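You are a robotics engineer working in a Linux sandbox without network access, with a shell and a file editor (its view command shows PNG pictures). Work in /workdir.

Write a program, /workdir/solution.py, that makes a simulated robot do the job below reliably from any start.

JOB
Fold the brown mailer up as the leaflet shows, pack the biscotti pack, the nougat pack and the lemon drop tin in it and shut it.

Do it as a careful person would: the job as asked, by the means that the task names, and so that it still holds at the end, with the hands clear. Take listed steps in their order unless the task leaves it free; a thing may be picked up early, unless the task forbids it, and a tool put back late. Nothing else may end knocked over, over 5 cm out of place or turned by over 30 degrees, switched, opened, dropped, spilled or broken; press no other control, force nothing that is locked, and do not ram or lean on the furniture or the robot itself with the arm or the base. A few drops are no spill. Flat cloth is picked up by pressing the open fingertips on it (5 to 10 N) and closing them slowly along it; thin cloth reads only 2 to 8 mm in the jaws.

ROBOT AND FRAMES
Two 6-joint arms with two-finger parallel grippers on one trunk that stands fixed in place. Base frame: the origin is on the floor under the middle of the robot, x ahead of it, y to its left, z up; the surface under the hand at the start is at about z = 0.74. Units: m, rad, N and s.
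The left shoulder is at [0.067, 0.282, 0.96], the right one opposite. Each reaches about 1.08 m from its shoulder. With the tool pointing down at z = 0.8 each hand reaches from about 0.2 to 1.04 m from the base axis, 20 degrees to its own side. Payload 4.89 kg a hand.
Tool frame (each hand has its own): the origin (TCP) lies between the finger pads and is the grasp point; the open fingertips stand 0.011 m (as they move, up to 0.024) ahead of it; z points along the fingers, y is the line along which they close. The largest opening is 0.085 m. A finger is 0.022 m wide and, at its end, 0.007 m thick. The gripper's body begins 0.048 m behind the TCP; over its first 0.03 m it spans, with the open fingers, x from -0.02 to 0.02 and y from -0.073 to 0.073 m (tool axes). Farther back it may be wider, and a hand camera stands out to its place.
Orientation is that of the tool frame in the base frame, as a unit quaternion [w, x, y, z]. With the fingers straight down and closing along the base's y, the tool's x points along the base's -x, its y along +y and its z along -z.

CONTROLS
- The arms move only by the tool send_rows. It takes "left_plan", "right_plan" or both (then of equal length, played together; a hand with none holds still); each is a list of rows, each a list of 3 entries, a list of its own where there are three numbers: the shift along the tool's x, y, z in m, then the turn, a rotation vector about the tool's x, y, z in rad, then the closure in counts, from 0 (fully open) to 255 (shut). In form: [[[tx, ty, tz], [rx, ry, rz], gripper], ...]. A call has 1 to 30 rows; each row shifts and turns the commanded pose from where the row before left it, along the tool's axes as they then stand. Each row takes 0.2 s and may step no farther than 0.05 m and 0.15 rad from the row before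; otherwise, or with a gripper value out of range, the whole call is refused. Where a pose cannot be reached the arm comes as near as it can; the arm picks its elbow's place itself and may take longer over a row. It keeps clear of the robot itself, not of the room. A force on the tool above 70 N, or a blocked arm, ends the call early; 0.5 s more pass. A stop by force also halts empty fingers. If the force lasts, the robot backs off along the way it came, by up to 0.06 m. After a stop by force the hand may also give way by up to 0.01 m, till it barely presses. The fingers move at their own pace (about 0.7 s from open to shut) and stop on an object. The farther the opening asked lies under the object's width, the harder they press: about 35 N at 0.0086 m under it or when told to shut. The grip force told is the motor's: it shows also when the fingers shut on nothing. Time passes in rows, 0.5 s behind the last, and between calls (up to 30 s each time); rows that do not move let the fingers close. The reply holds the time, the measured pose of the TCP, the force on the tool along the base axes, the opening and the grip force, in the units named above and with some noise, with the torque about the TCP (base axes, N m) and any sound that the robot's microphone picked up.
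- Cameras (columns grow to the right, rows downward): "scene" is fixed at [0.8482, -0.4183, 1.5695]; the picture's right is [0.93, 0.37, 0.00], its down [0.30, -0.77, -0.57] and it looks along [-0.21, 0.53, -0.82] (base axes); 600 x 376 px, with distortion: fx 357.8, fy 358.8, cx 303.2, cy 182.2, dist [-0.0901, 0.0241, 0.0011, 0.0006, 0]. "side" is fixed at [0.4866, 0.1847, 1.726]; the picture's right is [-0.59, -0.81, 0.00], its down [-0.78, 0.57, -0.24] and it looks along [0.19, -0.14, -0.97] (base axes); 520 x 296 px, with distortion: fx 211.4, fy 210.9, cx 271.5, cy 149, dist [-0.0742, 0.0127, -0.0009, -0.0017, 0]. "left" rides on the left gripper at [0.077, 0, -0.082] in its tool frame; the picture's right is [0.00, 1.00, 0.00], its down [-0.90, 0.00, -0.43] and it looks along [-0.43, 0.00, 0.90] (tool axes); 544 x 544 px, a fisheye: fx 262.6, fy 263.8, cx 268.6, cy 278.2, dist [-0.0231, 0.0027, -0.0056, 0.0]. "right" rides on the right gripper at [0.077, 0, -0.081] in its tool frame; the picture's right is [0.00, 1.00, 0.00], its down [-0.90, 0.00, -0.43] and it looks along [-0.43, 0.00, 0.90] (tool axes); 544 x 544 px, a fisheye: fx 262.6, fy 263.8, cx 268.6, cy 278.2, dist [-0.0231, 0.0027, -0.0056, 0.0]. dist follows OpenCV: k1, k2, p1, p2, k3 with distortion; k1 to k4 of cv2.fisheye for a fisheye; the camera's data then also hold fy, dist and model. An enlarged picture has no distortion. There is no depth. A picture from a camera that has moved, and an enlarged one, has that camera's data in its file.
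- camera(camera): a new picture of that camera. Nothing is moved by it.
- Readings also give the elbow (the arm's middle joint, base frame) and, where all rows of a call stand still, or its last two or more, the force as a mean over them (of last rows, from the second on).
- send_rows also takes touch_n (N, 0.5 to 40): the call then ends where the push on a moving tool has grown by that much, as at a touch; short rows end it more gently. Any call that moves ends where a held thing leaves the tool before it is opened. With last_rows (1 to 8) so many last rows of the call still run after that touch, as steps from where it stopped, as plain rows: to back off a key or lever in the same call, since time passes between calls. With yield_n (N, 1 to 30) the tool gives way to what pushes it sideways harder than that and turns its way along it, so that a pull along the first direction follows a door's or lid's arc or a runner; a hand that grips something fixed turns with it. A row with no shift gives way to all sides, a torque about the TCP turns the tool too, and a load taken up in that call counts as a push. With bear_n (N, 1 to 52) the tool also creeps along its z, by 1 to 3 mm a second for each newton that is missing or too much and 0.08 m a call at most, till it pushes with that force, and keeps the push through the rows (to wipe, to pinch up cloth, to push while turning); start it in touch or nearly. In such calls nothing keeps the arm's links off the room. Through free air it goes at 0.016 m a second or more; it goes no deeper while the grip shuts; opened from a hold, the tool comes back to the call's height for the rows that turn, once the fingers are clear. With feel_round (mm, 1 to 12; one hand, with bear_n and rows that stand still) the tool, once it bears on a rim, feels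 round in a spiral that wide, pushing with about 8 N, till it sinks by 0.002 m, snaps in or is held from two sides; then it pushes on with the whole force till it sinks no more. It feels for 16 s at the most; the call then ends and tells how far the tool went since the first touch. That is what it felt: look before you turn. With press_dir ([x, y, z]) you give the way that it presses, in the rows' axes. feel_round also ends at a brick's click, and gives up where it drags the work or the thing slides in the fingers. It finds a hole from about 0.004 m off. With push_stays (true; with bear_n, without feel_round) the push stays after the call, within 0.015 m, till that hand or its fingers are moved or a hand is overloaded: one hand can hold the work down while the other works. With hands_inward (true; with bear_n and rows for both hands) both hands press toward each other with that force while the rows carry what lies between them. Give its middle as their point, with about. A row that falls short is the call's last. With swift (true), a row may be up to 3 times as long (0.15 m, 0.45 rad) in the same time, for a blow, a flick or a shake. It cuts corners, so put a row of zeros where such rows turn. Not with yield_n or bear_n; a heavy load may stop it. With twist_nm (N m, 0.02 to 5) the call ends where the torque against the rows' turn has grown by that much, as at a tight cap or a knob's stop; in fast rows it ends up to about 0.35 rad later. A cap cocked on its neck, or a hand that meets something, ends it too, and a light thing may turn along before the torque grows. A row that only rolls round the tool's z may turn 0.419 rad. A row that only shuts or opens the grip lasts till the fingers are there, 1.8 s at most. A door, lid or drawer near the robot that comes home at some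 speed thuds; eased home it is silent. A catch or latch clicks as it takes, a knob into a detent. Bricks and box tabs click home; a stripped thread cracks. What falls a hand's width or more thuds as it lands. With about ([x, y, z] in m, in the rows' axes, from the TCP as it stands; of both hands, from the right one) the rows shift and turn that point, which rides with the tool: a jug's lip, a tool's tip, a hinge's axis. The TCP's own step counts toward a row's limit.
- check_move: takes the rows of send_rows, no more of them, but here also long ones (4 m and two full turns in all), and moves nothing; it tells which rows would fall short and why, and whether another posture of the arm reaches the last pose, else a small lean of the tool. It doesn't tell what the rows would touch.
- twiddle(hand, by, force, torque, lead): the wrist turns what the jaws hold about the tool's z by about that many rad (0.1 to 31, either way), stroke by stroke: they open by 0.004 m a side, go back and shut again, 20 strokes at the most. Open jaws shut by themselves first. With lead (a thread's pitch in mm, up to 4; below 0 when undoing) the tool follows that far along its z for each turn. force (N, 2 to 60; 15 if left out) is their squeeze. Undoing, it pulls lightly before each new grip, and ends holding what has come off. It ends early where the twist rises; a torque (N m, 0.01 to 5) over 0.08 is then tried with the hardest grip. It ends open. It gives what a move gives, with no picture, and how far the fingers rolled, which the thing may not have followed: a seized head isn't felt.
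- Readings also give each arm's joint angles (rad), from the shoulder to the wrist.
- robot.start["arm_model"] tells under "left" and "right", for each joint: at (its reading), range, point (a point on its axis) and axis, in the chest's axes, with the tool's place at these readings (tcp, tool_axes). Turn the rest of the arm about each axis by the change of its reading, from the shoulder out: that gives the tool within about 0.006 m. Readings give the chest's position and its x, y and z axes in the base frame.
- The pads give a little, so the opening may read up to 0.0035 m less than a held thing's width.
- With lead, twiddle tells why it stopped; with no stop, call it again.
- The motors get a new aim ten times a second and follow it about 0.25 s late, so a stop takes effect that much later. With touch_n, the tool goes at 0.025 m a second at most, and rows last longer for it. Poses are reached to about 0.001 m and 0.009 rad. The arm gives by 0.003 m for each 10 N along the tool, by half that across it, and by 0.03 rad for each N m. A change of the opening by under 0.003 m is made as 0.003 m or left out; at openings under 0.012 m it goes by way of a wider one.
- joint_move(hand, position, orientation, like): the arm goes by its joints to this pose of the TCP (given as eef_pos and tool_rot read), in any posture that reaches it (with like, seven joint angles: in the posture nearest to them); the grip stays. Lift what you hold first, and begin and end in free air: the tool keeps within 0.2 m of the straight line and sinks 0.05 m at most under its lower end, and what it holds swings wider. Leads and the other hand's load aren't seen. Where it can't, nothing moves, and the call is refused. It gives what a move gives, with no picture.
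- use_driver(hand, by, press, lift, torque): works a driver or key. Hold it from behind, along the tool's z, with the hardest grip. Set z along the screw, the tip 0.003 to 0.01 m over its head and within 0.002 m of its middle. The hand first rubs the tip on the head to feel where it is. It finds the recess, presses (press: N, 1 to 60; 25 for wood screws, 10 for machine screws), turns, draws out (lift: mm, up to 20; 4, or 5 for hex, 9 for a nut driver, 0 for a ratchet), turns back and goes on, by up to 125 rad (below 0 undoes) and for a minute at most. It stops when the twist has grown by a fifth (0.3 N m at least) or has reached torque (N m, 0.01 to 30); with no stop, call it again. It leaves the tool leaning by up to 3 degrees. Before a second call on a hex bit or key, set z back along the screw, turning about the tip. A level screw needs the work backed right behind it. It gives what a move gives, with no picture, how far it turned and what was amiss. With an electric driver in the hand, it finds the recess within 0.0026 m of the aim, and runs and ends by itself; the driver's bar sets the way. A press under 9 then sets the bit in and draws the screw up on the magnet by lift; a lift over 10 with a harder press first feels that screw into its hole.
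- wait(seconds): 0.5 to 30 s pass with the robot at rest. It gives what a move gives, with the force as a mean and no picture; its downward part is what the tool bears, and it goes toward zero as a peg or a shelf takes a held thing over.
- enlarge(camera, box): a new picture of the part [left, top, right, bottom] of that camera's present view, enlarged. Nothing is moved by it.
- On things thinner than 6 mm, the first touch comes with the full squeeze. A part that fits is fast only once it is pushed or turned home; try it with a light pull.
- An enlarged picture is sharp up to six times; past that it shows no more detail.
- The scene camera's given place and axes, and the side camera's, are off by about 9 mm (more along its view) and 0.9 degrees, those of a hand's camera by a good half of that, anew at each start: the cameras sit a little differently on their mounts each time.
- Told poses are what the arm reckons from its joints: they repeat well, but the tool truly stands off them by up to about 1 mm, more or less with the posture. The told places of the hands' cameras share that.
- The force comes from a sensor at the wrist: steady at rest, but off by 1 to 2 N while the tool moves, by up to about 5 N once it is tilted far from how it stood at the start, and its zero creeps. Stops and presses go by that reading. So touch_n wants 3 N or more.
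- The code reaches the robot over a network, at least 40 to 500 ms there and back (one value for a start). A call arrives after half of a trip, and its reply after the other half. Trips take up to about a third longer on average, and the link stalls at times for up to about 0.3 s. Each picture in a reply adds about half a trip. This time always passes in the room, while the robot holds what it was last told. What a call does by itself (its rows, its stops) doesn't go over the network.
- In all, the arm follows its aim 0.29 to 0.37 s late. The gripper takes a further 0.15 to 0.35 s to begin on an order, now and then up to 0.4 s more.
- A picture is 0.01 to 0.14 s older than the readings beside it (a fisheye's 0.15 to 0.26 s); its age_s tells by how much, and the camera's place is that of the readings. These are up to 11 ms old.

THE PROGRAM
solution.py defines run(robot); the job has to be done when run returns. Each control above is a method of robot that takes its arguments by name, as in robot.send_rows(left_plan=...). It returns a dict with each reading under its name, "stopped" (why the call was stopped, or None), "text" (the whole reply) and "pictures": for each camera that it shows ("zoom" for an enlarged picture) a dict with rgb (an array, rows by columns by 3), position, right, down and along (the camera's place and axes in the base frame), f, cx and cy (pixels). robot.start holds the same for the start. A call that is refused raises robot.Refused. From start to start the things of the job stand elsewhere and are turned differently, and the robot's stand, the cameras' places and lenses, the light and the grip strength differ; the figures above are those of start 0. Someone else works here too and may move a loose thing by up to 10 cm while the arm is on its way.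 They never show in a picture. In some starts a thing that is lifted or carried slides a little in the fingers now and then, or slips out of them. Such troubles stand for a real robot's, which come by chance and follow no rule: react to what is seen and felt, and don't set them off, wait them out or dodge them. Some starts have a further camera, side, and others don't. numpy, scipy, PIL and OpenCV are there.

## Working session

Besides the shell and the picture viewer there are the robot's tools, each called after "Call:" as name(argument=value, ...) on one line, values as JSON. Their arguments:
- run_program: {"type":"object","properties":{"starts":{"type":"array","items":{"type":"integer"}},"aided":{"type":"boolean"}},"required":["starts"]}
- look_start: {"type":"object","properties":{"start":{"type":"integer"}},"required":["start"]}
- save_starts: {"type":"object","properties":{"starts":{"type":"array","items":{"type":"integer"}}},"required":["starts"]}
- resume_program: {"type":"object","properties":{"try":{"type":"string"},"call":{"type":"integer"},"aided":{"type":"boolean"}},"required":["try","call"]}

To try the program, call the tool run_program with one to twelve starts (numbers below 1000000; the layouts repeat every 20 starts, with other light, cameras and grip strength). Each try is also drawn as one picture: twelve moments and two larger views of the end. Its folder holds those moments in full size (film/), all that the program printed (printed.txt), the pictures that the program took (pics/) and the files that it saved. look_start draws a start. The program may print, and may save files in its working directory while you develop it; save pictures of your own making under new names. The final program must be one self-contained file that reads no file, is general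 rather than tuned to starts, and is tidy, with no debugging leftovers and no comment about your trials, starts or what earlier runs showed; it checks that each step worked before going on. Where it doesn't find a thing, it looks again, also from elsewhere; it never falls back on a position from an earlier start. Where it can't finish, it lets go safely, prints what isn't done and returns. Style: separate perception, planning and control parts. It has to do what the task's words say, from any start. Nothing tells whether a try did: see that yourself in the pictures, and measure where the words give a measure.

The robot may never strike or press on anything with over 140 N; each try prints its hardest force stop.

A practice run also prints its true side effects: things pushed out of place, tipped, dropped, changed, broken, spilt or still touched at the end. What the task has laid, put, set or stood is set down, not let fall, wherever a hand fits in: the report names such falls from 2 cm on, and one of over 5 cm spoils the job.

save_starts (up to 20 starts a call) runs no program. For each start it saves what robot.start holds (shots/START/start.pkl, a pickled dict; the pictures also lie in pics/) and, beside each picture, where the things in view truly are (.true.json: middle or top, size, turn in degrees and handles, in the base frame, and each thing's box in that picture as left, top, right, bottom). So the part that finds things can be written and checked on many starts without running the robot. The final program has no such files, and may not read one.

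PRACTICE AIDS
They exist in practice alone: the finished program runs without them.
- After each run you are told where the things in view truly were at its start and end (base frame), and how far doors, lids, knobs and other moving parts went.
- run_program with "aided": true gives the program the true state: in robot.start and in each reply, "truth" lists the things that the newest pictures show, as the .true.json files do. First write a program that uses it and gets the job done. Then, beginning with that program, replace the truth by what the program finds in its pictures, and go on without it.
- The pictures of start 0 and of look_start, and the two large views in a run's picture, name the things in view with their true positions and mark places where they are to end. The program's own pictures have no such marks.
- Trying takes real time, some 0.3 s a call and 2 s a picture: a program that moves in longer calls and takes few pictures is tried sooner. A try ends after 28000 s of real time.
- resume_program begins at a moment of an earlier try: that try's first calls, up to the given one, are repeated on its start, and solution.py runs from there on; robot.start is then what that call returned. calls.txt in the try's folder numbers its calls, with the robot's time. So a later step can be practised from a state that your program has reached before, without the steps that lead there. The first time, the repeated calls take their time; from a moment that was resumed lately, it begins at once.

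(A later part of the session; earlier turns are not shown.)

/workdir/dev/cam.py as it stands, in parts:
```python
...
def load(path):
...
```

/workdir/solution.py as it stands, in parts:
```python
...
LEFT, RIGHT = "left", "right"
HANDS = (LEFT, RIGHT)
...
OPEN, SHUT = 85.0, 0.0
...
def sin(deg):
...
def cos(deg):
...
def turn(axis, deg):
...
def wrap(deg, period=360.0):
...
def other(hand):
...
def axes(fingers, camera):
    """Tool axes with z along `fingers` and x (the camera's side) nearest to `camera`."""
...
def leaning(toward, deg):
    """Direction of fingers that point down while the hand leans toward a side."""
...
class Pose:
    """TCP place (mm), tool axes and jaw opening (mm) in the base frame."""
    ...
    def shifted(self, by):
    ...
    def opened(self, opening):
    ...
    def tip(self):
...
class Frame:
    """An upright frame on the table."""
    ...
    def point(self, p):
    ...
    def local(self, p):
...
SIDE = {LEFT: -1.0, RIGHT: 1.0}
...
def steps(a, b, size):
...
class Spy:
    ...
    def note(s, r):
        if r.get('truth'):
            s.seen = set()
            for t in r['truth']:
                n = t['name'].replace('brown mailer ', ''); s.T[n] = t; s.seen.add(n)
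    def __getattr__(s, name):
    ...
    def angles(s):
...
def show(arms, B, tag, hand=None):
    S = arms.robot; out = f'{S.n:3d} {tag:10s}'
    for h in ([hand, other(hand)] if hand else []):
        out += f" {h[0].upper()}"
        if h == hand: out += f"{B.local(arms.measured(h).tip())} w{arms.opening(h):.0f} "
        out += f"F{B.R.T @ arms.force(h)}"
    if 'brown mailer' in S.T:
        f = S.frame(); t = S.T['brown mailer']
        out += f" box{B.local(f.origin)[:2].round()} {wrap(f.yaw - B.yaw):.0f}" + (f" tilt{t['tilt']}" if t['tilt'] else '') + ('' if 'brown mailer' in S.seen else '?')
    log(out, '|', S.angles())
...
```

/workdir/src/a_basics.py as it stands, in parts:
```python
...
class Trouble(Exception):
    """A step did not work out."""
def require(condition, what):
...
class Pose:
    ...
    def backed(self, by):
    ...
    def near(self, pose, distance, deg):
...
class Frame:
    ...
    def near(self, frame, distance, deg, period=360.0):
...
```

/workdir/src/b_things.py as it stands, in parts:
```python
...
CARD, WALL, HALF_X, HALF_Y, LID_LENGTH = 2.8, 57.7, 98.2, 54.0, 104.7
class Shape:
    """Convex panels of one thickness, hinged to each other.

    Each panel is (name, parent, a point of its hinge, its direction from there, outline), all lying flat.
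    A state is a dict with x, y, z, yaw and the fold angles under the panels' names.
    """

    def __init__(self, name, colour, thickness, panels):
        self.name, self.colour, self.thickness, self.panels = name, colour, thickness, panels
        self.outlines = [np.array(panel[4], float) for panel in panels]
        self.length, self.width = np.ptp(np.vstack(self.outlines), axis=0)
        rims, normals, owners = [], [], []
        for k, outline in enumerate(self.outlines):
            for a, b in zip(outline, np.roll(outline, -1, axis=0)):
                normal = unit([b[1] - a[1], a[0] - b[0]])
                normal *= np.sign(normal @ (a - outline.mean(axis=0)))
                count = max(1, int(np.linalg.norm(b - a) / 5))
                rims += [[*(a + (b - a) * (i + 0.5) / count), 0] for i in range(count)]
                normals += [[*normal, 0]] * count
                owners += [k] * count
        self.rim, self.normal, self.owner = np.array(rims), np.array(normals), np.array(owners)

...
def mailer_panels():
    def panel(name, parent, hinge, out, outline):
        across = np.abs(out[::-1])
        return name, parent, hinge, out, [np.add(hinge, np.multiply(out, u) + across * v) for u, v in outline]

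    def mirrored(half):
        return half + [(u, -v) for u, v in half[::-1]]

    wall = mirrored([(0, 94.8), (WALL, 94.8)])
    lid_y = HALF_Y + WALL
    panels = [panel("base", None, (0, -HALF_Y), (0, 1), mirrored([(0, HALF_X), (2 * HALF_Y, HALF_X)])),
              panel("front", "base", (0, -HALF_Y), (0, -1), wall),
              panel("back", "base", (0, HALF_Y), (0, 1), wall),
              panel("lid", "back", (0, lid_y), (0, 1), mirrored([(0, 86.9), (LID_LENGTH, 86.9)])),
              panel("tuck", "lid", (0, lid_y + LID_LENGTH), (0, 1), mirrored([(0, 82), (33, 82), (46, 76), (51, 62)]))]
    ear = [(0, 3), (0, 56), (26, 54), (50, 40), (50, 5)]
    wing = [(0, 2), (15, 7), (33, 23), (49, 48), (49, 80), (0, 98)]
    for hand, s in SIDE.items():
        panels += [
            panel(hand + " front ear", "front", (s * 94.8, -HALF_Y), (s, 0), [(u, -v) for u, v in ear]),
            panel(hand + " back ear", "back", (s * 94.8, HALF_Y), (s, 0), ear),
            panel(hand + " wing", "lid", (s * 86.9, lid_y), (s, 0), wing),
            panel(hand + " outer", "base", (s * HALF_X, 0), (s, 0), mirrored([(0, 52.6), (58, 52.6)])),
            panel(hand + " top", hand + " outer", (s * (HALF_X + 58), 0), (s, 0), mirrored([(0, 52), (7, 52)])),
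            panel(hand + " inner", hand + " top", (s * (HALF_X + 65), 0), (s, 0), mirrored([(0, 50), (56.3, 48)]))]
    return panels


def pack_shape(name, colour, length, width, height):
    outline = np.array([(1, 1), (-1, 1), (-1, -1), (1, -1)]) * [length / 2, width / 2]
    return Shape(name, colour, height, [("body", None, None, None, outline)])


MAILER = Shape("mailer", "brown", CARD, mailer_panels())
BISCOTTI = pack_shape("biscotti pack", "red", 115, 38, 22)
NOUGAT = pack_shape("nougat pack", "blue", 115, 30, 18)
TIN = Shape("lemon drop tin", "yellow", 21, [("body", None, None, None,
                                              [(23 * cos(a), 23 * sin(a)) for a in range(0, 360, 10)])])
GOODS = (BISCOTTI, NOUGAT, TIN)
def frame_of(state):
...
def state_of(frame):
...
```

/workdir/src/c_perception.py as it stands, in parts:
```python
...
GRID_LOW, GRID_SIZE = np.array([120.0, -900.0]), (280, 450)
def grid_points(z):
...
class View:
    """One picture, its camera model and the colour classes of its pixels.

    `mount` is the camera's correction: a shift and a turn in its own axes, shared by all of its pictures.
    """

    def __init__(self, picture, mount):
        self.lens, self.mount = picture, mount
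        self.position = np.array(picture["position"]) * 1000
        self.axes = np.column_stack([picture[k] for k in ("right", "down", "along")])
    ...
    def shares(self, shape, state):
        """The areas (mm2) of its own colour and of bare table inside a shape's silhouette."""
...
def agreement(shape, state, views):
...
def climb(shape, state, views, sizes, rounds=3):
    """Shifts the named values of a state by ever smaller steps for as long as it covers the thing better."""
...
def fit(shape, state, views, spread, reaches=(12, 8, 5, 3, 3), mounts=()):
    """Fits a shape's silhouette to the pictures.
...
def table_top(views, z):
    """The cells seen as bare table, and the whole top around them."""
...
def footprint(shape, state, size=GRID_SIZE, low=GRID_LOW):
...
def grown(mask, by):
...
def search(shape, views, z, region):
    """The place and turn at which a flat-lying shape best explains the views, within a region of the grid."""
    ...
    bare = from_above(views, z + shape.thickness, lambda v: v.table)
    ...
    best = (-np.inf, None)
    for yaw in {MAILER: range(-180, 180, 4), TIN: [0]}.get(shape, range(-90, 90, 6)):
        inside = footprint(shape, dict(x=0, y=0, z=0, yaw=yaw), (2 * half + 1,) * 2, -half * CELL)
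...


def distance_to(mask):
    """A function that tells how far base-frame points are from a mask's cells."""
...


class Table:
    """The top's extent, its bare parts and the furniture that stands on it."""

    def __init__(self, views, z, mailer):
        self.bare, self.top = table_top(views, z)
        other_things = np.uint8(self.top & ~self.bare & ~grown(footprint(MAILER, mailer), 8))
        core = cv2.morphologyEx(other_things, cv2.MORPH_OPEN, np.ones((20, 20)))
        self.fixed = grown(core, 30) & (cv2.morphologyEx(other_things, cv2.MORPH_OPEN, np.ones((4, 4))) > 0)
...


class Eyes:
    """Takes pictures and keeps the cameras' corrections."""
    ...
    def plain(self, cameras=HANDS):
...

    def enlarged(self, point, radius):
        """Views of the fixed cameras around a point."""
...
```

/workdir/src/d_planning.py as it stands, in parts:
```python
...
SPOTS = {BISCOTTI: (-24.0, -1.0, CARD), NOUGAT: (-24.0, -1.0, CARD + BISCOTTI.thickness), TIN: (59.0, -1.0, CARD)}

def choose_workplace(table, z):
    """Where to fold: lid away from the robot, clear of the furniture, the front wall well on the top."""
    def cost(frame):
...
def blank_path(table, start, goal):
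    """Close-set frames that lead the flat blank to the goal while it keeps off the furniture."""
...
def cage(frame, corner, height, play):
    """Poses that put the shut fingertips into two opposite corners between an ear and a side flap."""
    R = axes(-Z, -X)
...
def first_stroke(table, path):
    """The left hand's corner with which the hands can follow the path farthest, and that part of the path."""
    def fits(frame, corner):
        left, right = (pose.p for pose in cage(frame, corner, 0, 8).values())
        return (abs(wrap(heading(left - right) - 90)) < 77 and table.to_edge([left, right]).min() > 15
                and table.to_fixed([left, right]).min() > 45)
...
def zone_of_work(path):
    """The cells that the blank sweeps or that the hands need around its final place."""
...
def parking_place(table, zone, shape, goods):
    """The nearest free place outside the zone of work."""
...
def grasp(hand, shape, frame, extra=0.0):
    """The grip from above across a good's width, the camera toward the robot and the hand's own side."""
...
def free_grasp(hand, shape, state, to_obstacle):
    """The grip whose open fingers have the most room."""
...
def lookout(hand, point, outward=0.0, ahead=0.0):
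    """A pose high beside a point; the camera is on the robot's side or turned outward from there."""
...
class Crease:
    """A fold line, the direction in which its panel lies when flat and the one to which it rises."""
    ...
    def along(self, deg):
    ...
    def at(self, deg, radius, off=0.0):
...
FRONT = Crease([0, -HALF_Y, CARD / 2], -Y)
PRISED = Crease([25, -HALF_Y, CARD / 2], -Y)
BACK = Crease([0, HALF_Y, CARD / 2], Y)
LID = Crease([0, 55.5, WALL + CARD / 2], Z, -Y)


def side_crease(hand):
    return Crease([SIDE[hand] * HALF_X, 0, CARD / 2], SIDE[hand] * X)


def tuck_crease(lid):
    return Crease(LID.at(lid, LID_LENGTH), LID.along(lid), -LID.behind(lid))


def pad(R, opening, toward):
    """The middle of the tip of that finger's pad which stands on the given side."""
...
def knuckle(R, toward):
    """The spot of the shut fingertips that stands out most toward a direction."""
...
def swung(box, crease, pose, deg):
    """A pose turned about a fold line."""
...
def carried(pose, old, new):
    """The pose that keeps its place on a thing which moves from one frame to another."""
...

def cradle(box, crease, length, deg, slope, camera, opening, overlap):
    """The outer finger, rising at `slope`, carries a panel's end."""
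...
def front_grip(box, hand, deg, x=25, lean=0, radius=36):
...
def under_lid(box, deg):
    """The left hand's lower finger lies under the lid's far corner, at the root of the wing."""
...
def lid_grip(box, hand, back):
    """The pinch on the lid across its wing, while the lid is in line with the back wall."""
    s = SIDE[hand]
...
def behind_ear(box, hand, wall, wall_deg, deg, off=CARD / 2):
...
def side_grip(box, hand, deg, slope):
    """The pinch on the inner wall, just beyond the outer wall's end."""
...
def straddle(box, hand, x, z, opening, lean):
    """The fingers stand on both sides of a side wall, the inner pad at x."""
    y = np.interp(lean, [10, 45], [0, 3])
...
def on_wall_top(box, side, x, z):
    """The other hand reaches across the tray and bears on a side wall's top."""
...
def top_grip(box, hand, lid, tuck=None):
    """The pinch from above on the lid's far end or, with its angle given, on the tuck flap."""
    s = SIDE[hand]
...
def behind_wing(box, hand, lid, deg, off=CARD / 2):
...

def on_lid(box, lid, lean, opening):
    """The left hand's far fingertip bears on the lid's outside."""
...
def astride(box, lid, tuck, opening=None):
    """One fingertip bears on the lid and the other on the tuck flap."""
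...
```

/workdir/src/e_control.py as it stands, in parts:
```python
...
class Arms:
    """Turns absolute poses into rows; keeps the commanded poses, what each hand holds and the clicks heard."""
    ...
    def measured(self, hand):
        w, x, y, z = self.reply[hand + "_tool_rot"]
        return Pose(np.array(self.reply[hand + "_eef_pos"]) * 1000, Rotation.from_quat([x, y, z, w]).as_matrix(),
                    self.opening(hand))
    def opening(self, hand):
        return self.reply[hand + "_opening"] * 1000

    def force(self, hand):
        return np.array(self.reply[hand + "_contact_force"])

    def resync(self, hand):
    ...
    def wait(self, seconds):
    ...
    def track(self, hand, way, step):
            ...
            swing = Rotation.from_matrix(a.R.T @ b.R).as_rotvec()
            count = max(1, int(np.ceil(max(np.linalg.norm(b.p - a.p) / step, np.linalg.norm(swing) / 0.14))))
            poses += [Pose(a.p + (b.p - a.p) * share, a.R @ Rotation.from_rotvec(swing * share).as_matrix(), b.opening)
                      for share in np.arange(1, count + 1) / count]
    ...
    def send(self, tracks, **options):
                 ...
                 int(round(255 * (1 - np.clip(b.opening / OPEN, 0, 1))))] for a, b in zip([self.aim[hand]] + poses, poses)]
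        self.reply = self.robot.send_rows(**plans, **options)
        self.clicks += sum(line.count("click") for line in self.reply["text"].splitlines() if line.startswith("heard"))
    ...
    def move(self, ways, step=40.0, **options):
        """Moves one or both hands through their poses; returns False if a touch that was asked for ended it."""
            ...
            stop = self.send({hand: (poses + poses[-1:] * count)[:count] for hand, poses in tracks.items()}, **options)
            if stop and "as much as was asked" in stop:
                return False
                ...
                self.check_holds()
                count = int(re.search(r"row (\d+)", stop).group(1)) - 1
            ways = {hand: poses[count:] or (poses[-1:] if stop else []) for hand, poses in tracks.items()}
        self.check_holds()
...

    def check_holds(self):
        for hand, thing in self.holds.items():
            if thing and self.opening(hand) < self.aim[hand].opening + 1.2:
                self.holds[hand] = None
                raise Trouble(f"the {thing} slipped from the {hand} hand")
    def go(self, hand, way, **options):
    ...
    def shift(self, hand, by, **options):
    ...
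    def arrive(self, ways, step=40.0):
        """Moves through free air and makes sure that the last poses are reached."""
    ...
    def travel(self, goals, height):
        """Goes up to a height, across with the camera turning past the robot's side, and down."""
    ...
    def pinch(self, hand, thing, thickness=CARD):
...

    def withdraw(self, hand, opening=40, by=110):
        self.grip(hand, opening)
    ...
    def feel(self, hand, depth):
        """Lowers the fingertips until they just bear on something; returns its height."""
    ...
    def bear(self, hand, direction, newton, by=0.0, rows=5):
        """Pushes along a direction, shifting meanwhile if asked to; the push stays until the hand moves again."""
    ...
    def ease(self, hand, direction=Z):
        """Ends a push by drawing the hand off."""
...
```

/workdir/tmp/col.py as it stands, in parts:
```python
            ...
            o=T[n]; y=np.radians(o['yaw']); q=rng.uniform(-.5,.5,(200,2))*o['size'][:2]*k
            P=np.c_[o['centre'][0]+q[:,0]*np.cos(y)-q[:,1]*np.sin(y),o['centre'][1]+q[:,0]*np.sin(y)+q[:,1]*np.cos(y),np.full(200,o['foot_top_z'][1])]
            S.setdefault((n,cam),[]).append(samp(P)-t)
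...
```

```bash
cd /workdir && python3 - <<'E'
p='/workdir/src/e_control.py'; s=open(p).read()
s=s.replace('''            count = max(1, int(np.ceil(max(np.linalg.norm(b.p - a.p) / step, np.linalg.norm(swing) / 0.14))))
''','''            count = 1 + int(0.999 * max(np.linalg.norm(b.p - a.p) / step, np.linalg.norm(swing) / 0.14))
''')
s=s.replace('''stop).group(1)) - 1
''','''stop).group(1))
''')
s=s.replace('''    def check_holds(self):
        for hand, thing in self.holds.items():
            if thing and self.opening(hand) < self.aim[hand].opening + 1.2:
''','''    def gripping(self, hand):
        return self.opening(hand) > 1.3 and self.reply[hand + "_finger_force"] > 2.5

    def check_holds(self):
        for hand, thing in self.holds.items():
            if thing and not self.gripping(hand):
''')
s=s.replace('''    def withdraw(self''','''    def clasp(self, hand, thing, width):
        """Closes on a good no harder than is needed to hold it."""
        self.grip(hand, width + 4)
        for opening in width - np.array([3.0, 6.5]):
            self.grip(hand, opening)
            if self.reply[hand + "_finger_force"] > 5:
                break
        require(self.gripping(hand), f"the {hand} hand missed the {thing}")
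        self.holds[hand] = thing

    def withdraw(self''')
open(p,'w').write(s)

p='/workdir/src/d_planning.py'; s=open(p).read()
s=s.replace('''def choose_workplace''','''def bare_spot(table, near):
    """A spot of bare table with room around it, near a point."""
    points = grid_points(near[2])
    cost = np.where(grown(~table.bare, 45), np.inf, np.linalg.norm(points - near, axis=-1))
    return points[np.unravel_index(np.argmin(cost), GRID_SIZE)]


def choose_workplace''')
s=s.replace("table.to_edge([left, right]).min() > 15","table.to_edge([left, right]).min() > 6")
s=s.replace('''def cradle(''','''def aside(box, hand, height, opening=SHUT):
    """Where an idle hand waits and watches."""
    return box.pose([SIDE[hand] * 250, -40, height], axes(-Z, [SIDE[hand], -1, 0]), opening)


def on_base(box, hand, z):
    """The shut fingertips hold the base down: the left hand behind the front wall, the right one in the middle."""
    spot, R = {LEFT: ((-5, 12), axes(leaning([-1, 0.6, 0], 42), [-1, -1, 0])),
               RIGHT: ((0, -10), axes(leaning([1, -0.6, 0], 20), -Y))}[hand]
    return box.pose([*spot, z], R, SHUT, knuckle(R, -Z))


def at_front_edge(box, z, opening=50):
    """The right hand's outer pad stands just before the flat front wall's end."""
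    R = axes(leaning(-Y, np.degrees(4.6 / opening)), X)
    return box.pose([25, -HALF_Y - WALL - 6, z], R, opening, pad(R, opening, -Y))


def cradle(''')
s=s.replace('''def on_lid(box''','''def on_rim(box, x, z):
    """The right hand's shut fingertips bear on the right wall's top from outside."""
    return box.pose([x, -15, z], axes(leaning(X, 22), X), SHUT, [-4, 0, 0])


def on_lid(box''')
open(p,'w').write(s)
E
cat > src/f_job.py <<'E'


# ======================================================================================================
# The job
# ======================================================================================================

TABLE_HEIGHT = 740.0
LOW, HIGH = 140.0, 275.0


class Job:
    """Each step can start over from hands that are clear of the work."""

    def __init__(self, robot):
        self.arms, self.eyes = Arms(robot), Eyes(robot)
        self.z, self.table, self.workplace = TABLE_HEIGHT, None, None
        self.mailer, self.goods, self.packed, self.locked = None, {}, [], []

    def plan(self):
        return [("find the mailer and the goods", self.survey),
                ("clear the workplace", self.clear_workplace),
                ("bring the blank to the workplace", self.bring_blank),
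                ("fold the front wall up", self.fold_front),
                ("fold the back wall up", self.fold_back),
                ("fold the right ears in", lambda: self.fold_ears(RIGHT)),
                ("fold the left ears in", lambda: self.fold_ears(LEFT)),
                ("roll and lock the right wall", lambda: self.fold_side(RIGHT)),
                ("roll and lock the left wall", lambda: self.fold_side(LEFT)),
                ("lean the lid back", self.open_lid),
                ("pack the biscotti pack", lambda: self.pack(BISCOTTI)),
                ("pack the nougat pack", lambda: self.pack(NOUGAT)),
                ("pack the lemon drop tin", lambda: self.pack(TIN)),
                ("fold the left wing in", lambda: self.fold_wing(LEFT)),
                ("fold the right wing in", lambda: self.fold_wing(RIGHT)),
                ("fold the tuck flap", self.fold_tuck),
                ("shut the lid", self.shut_lid)]

    def attempt(self, what, step, tries=4):
        for _ in range(tries):
            try:
                step()
                return True
            except (Trouble, self.arms.robot.Refused) as trouble:
                print(f"While trying to {what}: {trouble}.")
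            self.back_off()
        return False

    # ---- looking ----

    @property
    def box(self):
        return frame_of(self.mailer)

    def angle(self, name):
        return self.mailer.get(name, 0.0)

    def ceiling(self):
        """The height at which the fingertips pass over everything."""
        return self.z + (HIGH if self.mailer is None or self.angle("back") > 5 else LOW)

    def look(self, *angles):
        """Updates the mailer's place and the named fold angles."""
        views = self.eyes.plain() + self.eyes.enlarged(self.box.point([0, 40, 50]), 250)
        self.mailer = follow(MAILER, self.mailer, views, angles)

    def look_around(self, point, turns=(90, -60)):
        views = []
        for outward in turns:
            self.arms.travel({hand: lookout(hand, point, outward) for hand in HANDS}, self.z + HIGH)
            views += self.eyes.plain()
        return views

    def approach(self, goals, *angles):
        """Takes the hands to poses that depend on the mailer's place, until a look from there confirms that place."""
        for _ in range(4):
            box = self.box
            self.arms.travel(goals(box), self.ceiling())
            self.look(*angles)
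            if self.box.near(box, 8, 3):
                return self.box
        raise Trouble("the mailer does not stay in place")

    def survey(self):
        views = [self.eyes.first[hand] for hand in HANDS]
        blank = find(MAILER, views, self.z, grown(table_top(views, self.z)[1], 60))
        for ahead in (450, 650):
            if blank is None:
                views += self.look_around([ahead, 0, self.z])
                blank = find(MAILER, views, self.z, grown(table_top(views, self.z)[1], 60))
        require(blank is not None, "the mailer is not in sight")
        middle = frame_of(blank).point(45 * Y)
        spot = bare_spot(Table(views, self.z, blank), middle - 200 * Y)
        self.arms.travel({RIGHT: Frame(spot, 0).pose(25 * Z, axes(-Z, -X))}, self.z + HIGH)
        self.z = self.arms.feel(RIGHT, 55)
        views = self.look_around(middle * [1, 0.5, 0] + self.z * Z)
        blank = find(MAILER, views, self.z, grown(table_top(views, self.z)[1], 60))
        require(blank is not None, "the mailer is not in sight")
        self.mailer = self.eyes.calibrate(blank, views, HANDS)
        self.calibrate_fixed()
        self.table = Table(views, self.z, self.mailer)
        for shape in GOODS:
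            self.locate(shape, views)
        self.table = Table(views, self.z, self.mailer, self.goods)
        self.workplace = choose_workplace(self.table, self.z)

    def calibrate_fixed(self):
        self.eyes.calibrate(self.mailer, self.eyes.enlarged(self.box.point(45 * Y), 260), self.eyes.fixed, ())

    def locate(self, shape, views=None):
        """Finds a good on the table: where it was, else anywhere in view, else from other places."""
        views, region = views or self.eyes.plain(), self.table.top & ~self.table.fixed
        state = find(shape, views, self.z, region)
        for ahead, side in ((560, 0), (560, 200), (560, -200)):
            if state is None:
                state = find(shape, self.look_around([ahead, side, self.z]), self.z, region)
        require(state is not None, f"the {shape.name} is not in sight")
        self.goods[shape] = state
        return frame_of(state)

    # ---- handling the goods ----

    def pick(self, shape):
        """Grips a good from above and lifts it a little; returns the hand."""
        arms = self.arms
        hand = LEFT if self.goods[shape]["y"] > self.workplace.origin[1] else RIGHT
        arms.travel({other(hand): aside(self.workplace, other(hand), HIGH)}, self.ceiling())
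        others = [footprint(s, state) for s, state in self.goods.items() if s is not shape and s not in self.packed]
        to_obstacle, height = distance_to(np.any(others + [self.table.fixed], axis=0)), self.ceiling()
        for _ in range(5):
            place, grip = frame_of(self.goods[shape]), free_grasp(hand, shape, self.goods[shape], to_obstacle)
            arms.travel({hand: grip.shifted(70 * Z)}, height)
            height = self.z
            if not self.locate(shape, self.eyes.plain([hand])).near(place, 3, 4, shape.period):
                continue
            arms.go(hand, grip.shifted(30 * Z))
            free = arms.shift(hand, -30 * Z, touch_n=4)
            if free and self.locate(shape, self.eyes.plain([hand])).near(place, 4, 5, shape.period):
                arms.clasp(hand, shape.name, shape.width)
                arms.shift(hand, 32 * Z, step=12)
                return hand
            arms.shift(hand, 60 * Z)
        raise Trouble(f"the {shape.name} cannot be gripped")

    def set_down(self, hand, shape, pose):
        """Lowers a held good until it rests and lets go of it."""
        arms = self.arms
        arms.arrive({hand: pose.opened(arms.aim[hand].opening).shifted(8 * Z)}, step=14)
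        arms.shift(hand, -9 * Z, touch_n=3)
        arms.grip(hand, shape.width + 6)
        arms.shift(hand, 70 * Z, step=20)

    def clear_workplace(self):
        zone = zone_of_work(blank_path(self.table, self.box, self.workplace))
        for shape in GOODS:
            if np.any(zone & (footprint(shape, self.goods[shape]) > 0)):
                hand = self.pick(shape)
                place = parking_place(self.table, zone, shape, self.goods)
                self.set_down(hand, shape, self.carry(hand, grasp(hand, shape, place)))
                self.locate(shape, self.eyes.plain([hand]))

    def carry(self, hand, pose):
        self.arms.travel({hand: pose.opened(self.arms.aim[hand].opening).shifted(32 * Z)}, self.z)
        return pose

    def pack(self, shape):
        arms = self.arms
        self.locate(shape)
        hand = self.pick(shape)
        s, opening = SIDE[hand], arms.aim[hand].opening
        put = lambda: grasp(hand, shape, Frame(self.box.point(SPOTS[shape]), self.box.yaw)).opened(opening)
        beside = put().shifted(self.box.R @ [s * 235 - SPOTS[shape][0], 0, 85 - SPOTS[shape][2]])
        in_the_clear = s * self.box.local(arms.aim[hand].p)[0] > 200
        arms.travel({hand: beside}, self.z + 95 if in_the_clear else self.ceiling() + 15)
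        self.look()
        arms.arrive({hand: put().shifted((85 - SPOTS[shape][2]) * Z)}, step=25)
        self.set_down(hand, shape, put())
        self.packed.append(shape)
        arms.shift(hand, 60 * Z)
        self.look()

    # ---- moving the flat blank ----

    def bring_blank(self):
        """Cages the blank between two fingertips and slides it, in as many strokes as the hands need."""
        arms = self.arms
        for _ in range(6):
            if self.box.near(self.workplace, 12, 3):
                return self.calibrate_fixed()
            corner, frames = first_stroke(self.table, blank_path(self.table, self.box, self.workplace))
            require(len(frames) > 1, "the hands find no hold on the blank")
            before = self.box
            box = self.approach(lambda box: cage(box, corner, 45, 8))
            if not box.near(before, 8, 3):
                continue
            arms.arrive(cage(box, corner, 7, 8), step=20)
            ground = {hand: arms.feel(hand, 14) - self.z - 0.6 for hand in HANDS}
            require(max(ground.values()) < 1.5, "a fingertip stands on the blank")
            poses = [cage(box, corner, 0, play) for play in (5, 1.5)] + [cage(f, corner, 0, 1.5) for f in frames[1:]]
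            poses += poses[-1:] + [cage(frames[-1], corner, height, 5) for height in (0, 60)]
            arms.move({hand: [pair[hand].shifted(ground[hand] * Z) for pair in poses] for hand in HANDS})
            self.mailer.update(state_of(frames[-1]))
            arms.travel({hand: aside(self.box, hand, LOW + 60) for hand in HANDS}, self.ceiling())
            self.look()
        raise Trouble("the blank does not follow the hands")

    # ---- front and back wall ----

    def hold_base(self, hand, newton):
        self.arms.arrive({hand: on_base(self.box, hand, 20)})
        self.arms.go(hand, on_base(self.box, hand, CARD + 1), step=8)
        self.arms.bear(hand, -Z, newton)

    def leave_base(self, hand):
        self.arms.ease(hand)
        self.arms.travel({hand: aside(self.box, hand, 200)}, self.z + LOW)

    def prise_front(self):
        """Lifts the front wall's end off the table by the friction of a pad that presses on its edge."""
        arms, box = self.arms, self.box
        arms.arrive({RIGHT: [at_front_edge(box, 70), at_front_edge(box, 7)]})
        require(arms.feel(RIGHT, 14) < self.z + 2, "the finger stands on the front wall")
        arms.shift(RIGHT, box.R @ (7 * Y), step=2.5)
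        arms.bear(RIGHT, box.R @ Y, 15)
        stages = (0, 10, 22, 35, 48)
        for a, b in zip(stages, stages[1:]):
            arms.bear(RIGHT, box.R @ -PRISED.along((a + b) / 2), 15, box.R @ (PRISED.at(b, WALL) - PRISED.at(a, WALL)), 3)
        arms.ease(RIGHT, box.R @ PRISED.along(48))
        self.mailer["front"] = 15
        self.look("front")

    def fold_front(self):
        arms = self.arms
        self.approach(lambda box: {LEFT: on_base(box, LEFT, 90), RIGHT: at_front_edge(box, 90)}, "front")
        self.hold_base(LEFT, 38)
        for _ in range(3):
            if self.angle("front") < 11:
                self.prise_front()
        require(self.angle("front") >= 11, "the front wall does not come up")
        box = self.box
        ramp = [cradle(box, PRISED, WALL, deg, 58, X, 36, 14) for deg in (19, 30, 40, 50, 58)]
        arms.arrive({RIGHT: [ramp[0].shifted(box.R @ [0, -25, up]) for up in (50, 0)]})
        arms.go(RIGHT, ramp, step=6)
        arms.go(RIGHT, front_grip(box, RIGHT, 58).opened(36), step=3)
        arms.pinch(RIGHT, "front wall")
        self.leave_base(LEFT)
        arms.go(RIGHT, [front_grip(box, RIGHT, deg, radius=38) for deg in steps(58, 142, 7)])
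        arms.wait(10)
        arms.go(RIGHT, [front_grip(box, RIGHT, deg, radius=38) for deg in steps(142, 90, 7)])
        self.mailer["front"] = 90
        self.look()

    def take_front(self, hand, x=50, lean=18):
        """Pinches the front wall upright and, if need be, carries the mailer back to the workplace by it."""
        arms = self.arms
        if arms.holds[hand] == "front wall":
            return
        grip = lambda box, deg: front_grip(box, hand, deg, x, lean)
        box = self.approach(lambda box: {hand: grip(box, self.angle("front")).opened(40).backed(60)}, "front", "back")
        arms.go(hand, grip(box, self.angle("front")).opened(40), step=15)
        arms.pinch(hand, "front wall")
        arms.go(hand, [grip(box, deg) for deg in steps(self.angle("front"), 90, 4)])
        self.mailer["front"] = 90
        if not arms.holds[other(hand)] and not box.near(self.workplace, 25, 6):
            arms.go(hand, carried(arms.aim[hand], box, self.workplace), step=10)
            self.mailer.update(state_of(self.workplace))
            self.look()

    def fold_back(self):
        """Hoists the blank to get a finger under the lid, raises lid and back wall as one and overbends the crease."""
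        arms = self.arms
        self.take_front(RIGHT, 25, 0)
        box, down = self.box, arms.aim[RIGHT]
        half, up = (down.shifted(box.R @ by) for by in ([0, 5, 55], [0, 19, 110]))
        beside = under_lid(box, 7.5).shifted(box.R @ (-40 * X))
        arms.move({RIGHT: [half, up], LEFT: beside.shifted(70 * Z)}, step=20)
        arms.arrive({LEFT: beside})
        arms.go(LEFT, under_lid(box, 7.5), step=10)
        arms.go(RIGHT, [half, down], step=15)
        arms.withdraw(RIGHT, 30, 60)
        arms.arrive({RIGHT: on_base(box, RIGHT, 110)})
        self.hold_base(RIGHT, 30)
        self.mailer.update(front=82, back=60)
        arms.go(LEFT, [under_lid(box, deg) for deg in steps(7.5, 90, 5)])
        arms.shift(LEFT, box.R @ (41 * Y), step=15)
        arms.pinch(LEFT, "lid")
        arms.shift(LEFT, 1.5 * Z)
        self.leave_base(RIGHT)
        upright = arms.aim[LEFT]
        arms.go(LEFT, [swung(box, BACK, upright, deg) for deg in [*steps(0, 53, 6), *steps(53, -15, 6)]])
        arms.withdraw(LEFT, 50, 70)
        self.mailer["back"] = 66
        self.look("front", "back", "lid")
        require(self.angle("back") > 45, "the back wall does not stay up")

    # ---- ears and side walls ----

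    def push_flap(self, hand, behind, to, seconds):
        """Folds a small flap with the shut fingertips; `behind` gives their pose for its angle and a stand-off."""
        arms = self.arms
        start, end = behind(0, 19), behind(80, 24)
        arms.arrive({hand: [start.backed(90).shifted(40 * Z), start.backed(45)]})
        arms.go(hand, start, step=25)
        arms.go(hand, [behind(deg, CARD / 2) for deg in steps(0, to, 10)])
        arms.wait(seconds)
        arms.go(hand, [behind(deg, CARD / 2) for deg in steps(to, 80, 13)] + [end, end.backed(75)])

    def fold_ears(self, hand):
        self.take_front(other(hand))
        if self.arms.holds[hand]:
            self.arms.withdraw(hand)
        for name, wall in (("back", BACK), ("front", FRONT)):
            ear = f"{hand} {name} ear"
            self.look("back")
            self.push_flap(hand, lambda deg, off: behind_ear(self.box, hand, wall, self.angle(name), deg, off), 148, 6)
            self.mailer[ear] = 83
        self.look("back", f"{hand} back ear", f"{hand} front ear")

    def take_lid(self):
        """The left hand pinches the lid and holds the back wall upright."""
        arms = self.arms
        grip = lambda box: lid_grip(box, LEFT, self.angle("back")).opened(OPEN)
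        box = self.approach(lambda box: {LEFT: grip(box).backed(70)}, "back")
        arms.go(LEFT, grip(box), step=15)
        arms.pinch(LEFT, "lid")
        arms.go(LEFT, [lid_grip(box, LEFT, deg) for deg in steps(self.angle("back"), 90, 4)] + [lid_grip(box, LEFT, 90).shifted(-Z)])
        self.mailer["back"] = 90

    def take_wall(self, hand):
        """Clamps a finished side wall from above."""
        if self.arms.holds[hand] != "side wall":
            box = self.approach(lambda box: {hand: straddle(box, hand, 80, 90, 30, 45)})
            self.arms.go(hand, straddle(box, hand, 80, 33, 30, 45), step=12)
            self.arms.go(hand, straddle(box, hand, 94.7, 33, SHUT, 45).opened(30))
            self.arms.pinch(hand, "side wall", 9)

    def raise_side(self, hand):
        """The other hand hoists the tray so that a finger gets under the flap, which is then pinched and swung up."""
        arms, box, holder, side = self.arms, self.box, other(hand), side_crease(hand)
        under, down = cradle(box, side, 121.3, 11.5, 45, -Y, 40, 25), arms.aim[holder]
        beside = under.shifted(box.R @ (45 * side.out))
        arms.travel({hand: beside.shifted(70 * Z)}, self.z + LOW)
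        arms.go(holder, down.shifted(46 * Z), step=15)
        arms.arrive({hand: beside})
        arms.go(hand, under, step=10)
        arms.go(holder, down, step=12)
        arms.go(hand, side_grip(box, hand, 13, 45).opened(40), step=5)
        arms.pinch(hand, "side flap")
        arms.go(hand, [side_grip(box, hand, deg, np.interp(deg, [13, 92], [45, 95])) for deg in steps(13, 92, 5)]
                + [side_grip(box, hand, deg, deg + 3) for deg in steps(92, 62, 7)])
        arms.withdraw(hand, 50, 60)
        self.mailer.update({hand + " outer": 44, hand + " top": 0, hand + " inner": 3})
        self.look(hand + " outer")

    def roll_side(self, hand):
        """The open hand stands the outer wall up, rolls the inner wall over the ears and clamps the two."""
        arms = self.arms
        path = [straddle(self.box, hand, *stage) for stage in ROLL[hand]]
        arms.arrive({hand: path[:2]})
        arms.go(hand, path[2:4], step=12)
        arms.go(hand, path[4:7], step=8)
        for pose in path[7:]:
            arms.go(hand, pose, step=4)
        arms.go(hand, straddle(self.box, hand, 94.7, 33, SHUT, 45))
        self.mailer.update({hand + name: 90 for name in (" outer", " top", " inner", " front ear", " back ear")})
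        arms.pinch(hand, "side wall", 9)

    def lock_side(self, hand):
        """The other hand presses the wall's top down until the tabs click into the base."""
        arms, box, helper, s = self.arms, self.box, other(hand), SIDE[hand]
        top = on_wall_top(box, hand, 93.5, 72)
        away = top.shifted(box.R @ [-s * 130, -20, 60])
        arms.withdraw(helper, 40, 90)
        arms.go(helper, arms.aim[helper].shifted(box.R @ [0, -70, 10]).opened(SHUT))
        arms.arrive({helper: [away, top.shifted(box.R @ [-s * 40, -5, 20]), top]}, step=25)
        arms.go(helper, on_wall_top(box, hand, 93.5, 62), step=3)
        for newton in (15, 25, 35, 45, 52):
            if not arms.clicks:
                arms.bear(helper, -Z, newton, rows=6)
        arms.grip(hand, 13)
        arms.pinch(hand, "side wall", 9)
        arms.ease(helper)
        arms.go(helper, away)
        require(arms.clicks, "the tabs do not click home")

    def fold_side(self, hand):
        if hand == RIGHT:
            self.take_lid()
            if self.arms.holds[RIGHT]:
                self.arms.withdraw(RIGHT)
        else:
            self.take_wall(RIGHT)
        self.look("front", hand + " outer")
        if self.angle(hand + " outer") < 30:
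            self.raise_side(hand)
        self.arms.clicks = 0
        self.roll_side(hand)
        self.lock_side(hand)
        self.mailer.update(front=89, back=89)

    # ---- the lid ----

    def take_top(self, hand):
        """Pinches the lid's far end from above."""
        arms = self.arms
        if arms.holds[hand] != "lid":
            grip = lambda box: top_grip(box, hand, self.angle("lid")).opened(50)
            box = self.approach(lambda box: {hand: grip(box).backed(85)}, "lid")
            arms.go(hand, grip(box), step=20)
            arms.pinch(hand, "lid")

    def open_lid(self):
        """Bends the lid back, so that it leaves room for the hand above the tray."""
        arms = self.arms
        self.take_wall(LEFT)
        self.take_top(RIGHT)
        arms.go(RIGHT, [top_grip(self.box, RIGHT, deg) for deg in steps(self.angle("lid"), -42, 6)])
        arms.wait(4)
        arms.go(RIGHT, [top_grip(self.box, RIGHT, deg) for deg in steps(-42, -20, 6)])
        arms.withdraw(RIGHT, 40, 100)
        arms.withdraw(LEFT, 30, 90)
        arms.travel({hand: aside(self.box, hand, HIGH) for hand in HANDS}, self.ceiling())
        self.mailer["lid"] = -19
        self.look("lid")
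        require(self.angle("lid") < -10, "the lid does not stay back")

    def fold_wing(self, hand):
        arms, wing = self.arms, hand + " wing"
        if arms.holds[hand]:
            arms.withdraw(hand, 40, 100)
        arms.travel({hand: aside(self.box, hand, HIGH)}, self.ceiling())
        self.take_top(other(hand))
        self.push_flap(hand, lambda deg, off: behind_wing(self.box, hand, self.angle("lid"), deg, off), 152, 7)
        self.mailer[wing] = 89
        self.look(wing)

    def hold_rim(self):
        arms, box = self.arms, self.box
        arms.arrive({RIGHT: [on_rim(box, 190, 150), on_rim(box, 135, 75), on_rim(box, 99.6, 68)]})
        arms.go(RIGHT, on_rim(box, 99.6, 61.5), step=3)
        arms.bear(RIGHT, -Z, 18)

    def fold_tuck(self):
        """Swings the flap past square while the lid leans back, which keeps the forearm off the table."""
        arms = self.arms
        self.take_top(LEFT)
        self.hold_rim()
        box, lid = self.box, self.angle("lid")
        arms.grip(LEFT, 20)
        arms.go(LEFT, top_grip(box, LEFT, lid, 0).opened(20), step=15)
        arms.pinch(LEFT, "tuck flap")
        arms.go(LEFT, [top_grip(box, LEFT, np.interp(deg, [0, 112], [lid, -36]), deg) for deg in steps(0, 112, 7)])
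        arms.wait(6)
        arms.go(LEFT, [top_grip(box, LEFT, np.interp(deg, [68, 112], [lid, -36]), deg) for deg in steps(112, 68, 7)])
        arms.withdraw(LEFT, 40, 60)
        self.mailer["tuck"] = 64
        self.look("lid", "tuck")

    def shut_lid(self):
        """One finger drives the lid while the other steers the tuck flap in behind the front wall."""
        arms, box, lid, tuck = self.arms, self.box, self.angle("lid"), self.angle("tuck")
        behind = on_lid(box, lid - 10, -22, OPEN)
        arms.travel({LEFT: behind.backed(60)}, self.z + 220)
        arms.go(LEFT, behind, step=15)
        arms.go(LEFT, [on_lid(box, deg, np.interp(deg, [-20, 42], [-22, -18]), OPEN) for deg in steps(lid - 10, 42, 5)])
        require(np.linalg.norm(arms.force(LEFT)) < 15, "a wing catches on a wall")
        arms.go(LEFT, [astride(box, 42, tuck - 6, w) for w in steps(OPEN, astride(box, 42, tuck - 6).opening, 4)])
        arms.go(LEFT, [astride(box, 42, deg) for deg in steps(tuck - 6, 114, 9)])
        arms.go(LEFT, [astride(box, deg, 114) for deg in steps(42, 67, 3)])
        narrow = arms.aim[LEFT].opening
        arms.go(LEFT, [on_lid(box, 67 + k / 2, 42 - 5 * k, narrow) for k in range(1, 9)])
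        arms.go(LEFT, [on_lid(box, 72, 0, w) for w in steps(narrow, 46, 4)])
        for deg in (78, 84, 88, 90, 92, 94):
            if np.linalg.norm(arms.force(LEFT)) < 25:
                arms.go(LEFT, on_lid(box, deg, 0, 46), step=3)
        arms.wait(8)
        arms.shift(LEFT, 120 * Z, step=10)
        arms.ease(RIGHT)
        arms.travel({hand: aside(box, hand, 200) for hand in HANDS}, self.z + LOW)
        self.mailer.update(lid=90, tuck=90)
        self.look("lid")
        require(self.angle("lid") > 86, "the lid does not stay shut")

    # ---- when something has gone wrong ----

    def back_off(self):
        """Lets go and takes the hands clear of the work."""
        arms = self.arms
        for hand in HANDS:
            arms.holds[hand] = None
        for hand in HANDS:
            arms.resync(hand)
            arms.withdraw(hand, min(OPEN, arms.opening(hand) + 20), 70)
            arms.resync(hand)


def run(robot):
    job = Job(robot)
    plan = job.plan()
    for k, (what, step) in enumerate(plan):
        if not job.attempt(what, step):
            print("Not done: " + "; ".join(what for what, _ in plan[k:]) + ".")
            return
    print("The mailer is folded, packed and shut.")
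E
python3 - <<'E'
p='/workdir/src/d_planning.py'; s=open(p).read()
s=s.replace('''LID = Crease([0, 55.5, WALL + CARD / 2], Z, -Y)
''','''LID = Crease([0, 55.5, WALL + CARD / 2], Z, -Y)

# Stages of rolling a side wall: the inner pad's x, the fingertips' z, the opening and the hand's lean.
# The second wall is held closer by its ears, so its tabs have to be pushed home from low down.
ROLL = {RIGHT: [(215, 130, 80, 15), (215, 68, 80, 15), (165, 82, 80, 25), (110, 96, 80, 35), (92, 95, 80, 45),
                (78, 82, 80, 45), (73, 68, 80, 45), (73, 55, 80, 45), (70, 50, 38, 45), (72, 41, 30, 45),
                (78, 36, 23, 45), (84, 34, 17, 45), (88, 33, 13, 45)],
        LEFT: [(215, 130, 80, 10), (215, 68, 80, 10), (165, 82, 80, 10), (110, 96, 80, 10), (92, 90, 80, 10),
               (78, 76, 80, 10), (71, 62, 80, 10), (70, 52, 80, 10), (66, 46, 40, 10), (65, 28, 37, 10),
               (65, 13, 37, 10), (72, 13, 30, 10), (78, 13, 23, 10), (84, 13, 17, 10), (88, 13, 13, 10),
               (85, 13, 19, 10), (85, 33, 19, 45)]}
''')
open(p,'w').write(s)

p='/workdir/src/b_things.py'; s=open(p).read()
s=s.replace('''def __init__(self, name, colour, thickness, panels):
        self.name, self.colour, self.thickness, self.panels = name, colour, thickness, panels
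''','''def __init__(self, name, colour, thickness, period, panels):
        self.name, self.colour, self.thickness, self.period, self.panels = name, colour, thickness, period, panels
''')
s=s.replace('''    A state is a dict with x, y, z, yaw and the fold angles under the panels' names.
''','''    A state is a dict with x, y, z, yaw and the fold angles under the panels' names.
    `period` is the turn after which the shape looks the same again.
''')
s=s.replace("Shape(name, colour, height, [(","Shape(name, colour, height, 180, [(").replace('"brown", CARD, mailer','"brown", CARD, 360, mailer')
s=s.replace('''TIN = Shape("lemon drop tin", "yellow", 21, [("body", None, None, None,
                                              [(23 * cos(a), 23 * sin(a)) for a in range(0, 360, 10)])])''','''TIN = Shape("lemon drop tin", "yellow", 21, 4, [("body", None, None, None,
                                                 [(23 * cos(a), 23 * sin(a)) for a in range(0, 360, 10)])])''')
open(p,'w').write(s)

p='/workdir/src/c_perception.py'; s=open(p).read()
s=s.replace("for yaw in {MAILER: range(-180, 180, 4), TIN: [0]}.get(shape, range(-90, 90, 6)):","for yaw in range(0, shape.period, 4):")
s=s.replace('''def distance_to(mask):''','''def find(shape, views, z, region):
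    """The state of a flat-lying shape, or None if it is not in sight."""
    score, state = search(shape, views, z, region)
    if score > 0.6:
        return fit(shape, state, views, dict(x=15, y=15, yaw=8), (16, 10, 6, 4, 3))[0]
    return None


def follow(shape, state, views, angles):
    """The new place of a shape and the named angles, starting from what was known of them."""
    spread = dict(x=6, y=6, yaw=2, **dict.fromkeys(angles, 10))
    found, _, quality = fit(shape, state, views, spread)
    own, bare = sum(view.shares(shape, found) for view in views)
    if quality < 0.6 or bare > 0.05 * own:
        rough = climb(shape, state, views, dict(x=24, y=24, yaw=8, **dict.fromkeys(angles, 16)))
        again = fit(shape, rough, views, spread)[0]
        if agreement(shape, again, views) > own - bare:
            return again
    return found


def distance_to(mask):''')
s=s.replace('''    def __init__(self, views, z, mailer):
        self.bare, self.top = table_top(views, z)
        other_things = np.uint8(self.top & ~self.bare & ~grown(footprint(MAILER, mailer), 8))
''','''    def __init__(self, views, z, mailer, goods=None):
        self.bare, self.top = table_top(views, z)
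        known = np.any([footprint(*thing) for thing in {MAILER: mailer, **(goods or {})}.items()], axis=0)
        other_things = np.uint8(self.top & ~self.bare & ~grown(known, 10))
''')
s=s.replace('''    def enlarged(self''','''    def calibrate(self, blank, views, cameras, free=("x", "y", "yaw")):
        """Corrects the cameras' mounts by the flat blank's outline; returns the blank's state."""
        mounts = [self.mounts[camera] for camera in cameras]
        return fit(MAILER, blank, views, dict.fromkeys(free, 10), (25, 18, 12, 8, 5, 3, 3), mounts)[0]

    def enlarged(self''')
open(p,'w').write(s)
E
cat > dev/harness.py <<'E'


# ---- DEV HARNESS ----
import sys, pickle, base64, zlib, time, traceback
np.set_printoptions(precision=1, suppress=True, linewidth=220)
_log = open('log.txt', 'w')
def log(*a): print(*a, file=_log, flush=True)
def V(v, d=0): return '[' + ' '.join(f'{x:.{d}f}' for x in v) + ']'
NAMES = {'front wall': 'front', 'back wall': 'back', 'lid': 'lid', 'tuck flap': 'tuck'}
for _h in HANDS:
    NAMES.update({f'{_h} outer wall': f'{_h} outer', f'{_h} wall top': f'{_h} top', f'{_h} inner wall': f'{_h} inner', f'{_h} front ear': f'{_h} front ear',
                  f'{_h} back ear': f'{_h} back ear', f'{_h} lid wing': f'{_h} wing'})
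def short(n): return ''.join({'left': 'L', 'right': 'R', 'front': 'f', 'back': 'b', 'ear': 'E', 'outer': 'out', 'inner': 'in', 'wing': 'W'}.get(w, w) for w in n.split())
SHAPES = {s.name: s for s in GOODS}
class Spy:
    def __init__(s, robot, n):
        s.r, s.n, s.Refused, s.T, s.said, s.job, s.pics, s.where = robot, n, robot.Refused, {}, {}, None, 0, {}
        s.start = dict(robot.start); s.note(robot.start); s.time = robot.start.get('time', 0)
        if not all(c in (s.start.get('pictures') or {}) for c in ('scene', 'left', 'right')):
            s.start['pictures'] = {c: s.camera(camera=c)['pictures'][c] for c in CAMERAS}
        if NO_SIDE: s.start['pictures'] = {c: p for c, p in s.start['pictures'].items() if c != 'side'}
    def note(s, r):
        for t in r.get('truth') or []: s.T[t['name'].replace('brown mailer ', '')] = t
    def truth(s, name='brown mailer'):
        if name not in s.T: return None
        t = s.T[name]; st = dict(x=t['centre'][0] * 1000, y=t['centre'][1] * 1000, z=t['foot_top_z'][0] * 1000, yaw=t['yaw'], tilt=t['tilt'])
        if name == 'brown mailer': st.update({NAMES.get(n, n): t['now'] for n, t in s.T.items() if 'now' in t})
        return st
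    def __getattr__(s, name):
        def f(**k):
            r = getattr(s.r, name)(**k); s.n += 1; s.note(r); s.time = r.get('time', s.time); s.pics += len(r.get('pictures') or {})
            if name in ('send_rows', 'wait'): s.line(name, k, r)
            return r
        return f
    def line(s, name, k, r):
        fr, chain = sys._getframe(2), []
        while fr:
            if type(fr.f_locals.get('self')).__name__ in ('Job', 'Arms') and fr.f_code.co_name not in ('send', 'move', 'go', 'shift', 'attempt', '<lambda>'): chain.append(fr.f_code.co_name)
            fr = fr.f_back
        job = s.job; B = frame_of(job.mailer) if job and job.mailer else Frame([0, 0, 740], 0)
        out = f"{s.n:3d} {'<'.join(chain[:2])}"
        for h in HANDS:
            F = B.R.T @ np.array(r[h + '_contact_force'])
            if h + '_plan' in k:
                w, x, y, z = r[h + '_tool_rot']; p = Pose(np.array(r[h + '_eef_pos']) * 1000, Rotation.from_quat([x, y, z, w]).as_matrix(), r[h + '_opening'] * 1000)
                out += f" {h[0].upper()}{V(B.local(p.tip()), 1 if 'feel' in chain else 0)}w{p.opening:.0f}"
                if 'clasp' in chain: out += f" g{r[h + '_finger_force']:.0f}"
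            if np.linalg.norm(F) > 3.5: out += f" {h[0].upper()}F{V(F)}"
        t = s.truth()
        if t:
            box = f"box{V(B.local([t['x'], t['y'], 0])[:2])}{wrap(t['yaw'] - B.yaw):.0f}" + (f" tilt{t['tilt']}" if t['tilt'] else '')
            if box.replace('-0', '0') != s.said.get('box'): out += ' ' + box.replace('-0', '0'); s.said['box'] = box.replace('-0', '0')
            for n in NAMES.values():
                if n in t and abs(t[n] - s.said.get(n, 0)) > 2: out += f' {short(n)}={t[n]:.0f}'; s.said[n] = t[n]
        for n in SHAPES:
            g = s.truth(n)
            if g and (n not in s.where or np.linalg.norm(s.where[n] - [g['x'], g['y'], g['z']]) > 2):
                s.where[n] = np.array([g['x'], g['y'], g['z']]); out += f" {n[:3]}{V(B.local(s.where[n]))}{wrap(g['yaw'] - B.yaw, 180):.0f}" + (f" tilt{g['tilt']}" if g['tilt'] else '')
        if r.get('stopped') and 'as much as' not in r['stopped']: out += ' STOP ' + r['stopped'].split('):')[-1][:70]
        for line in r.get('text', '').split('\n'):
            if any(w in line for w in ('heard', 'short by')) and line != r.get('stopped'): out += ' NOTE ' + line[:150]
        log(out)
LOOKS = []
_follow, _find, _calibrate = follow, find, Eyes.calibrate
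def errs(st, t, names=(), per=360):
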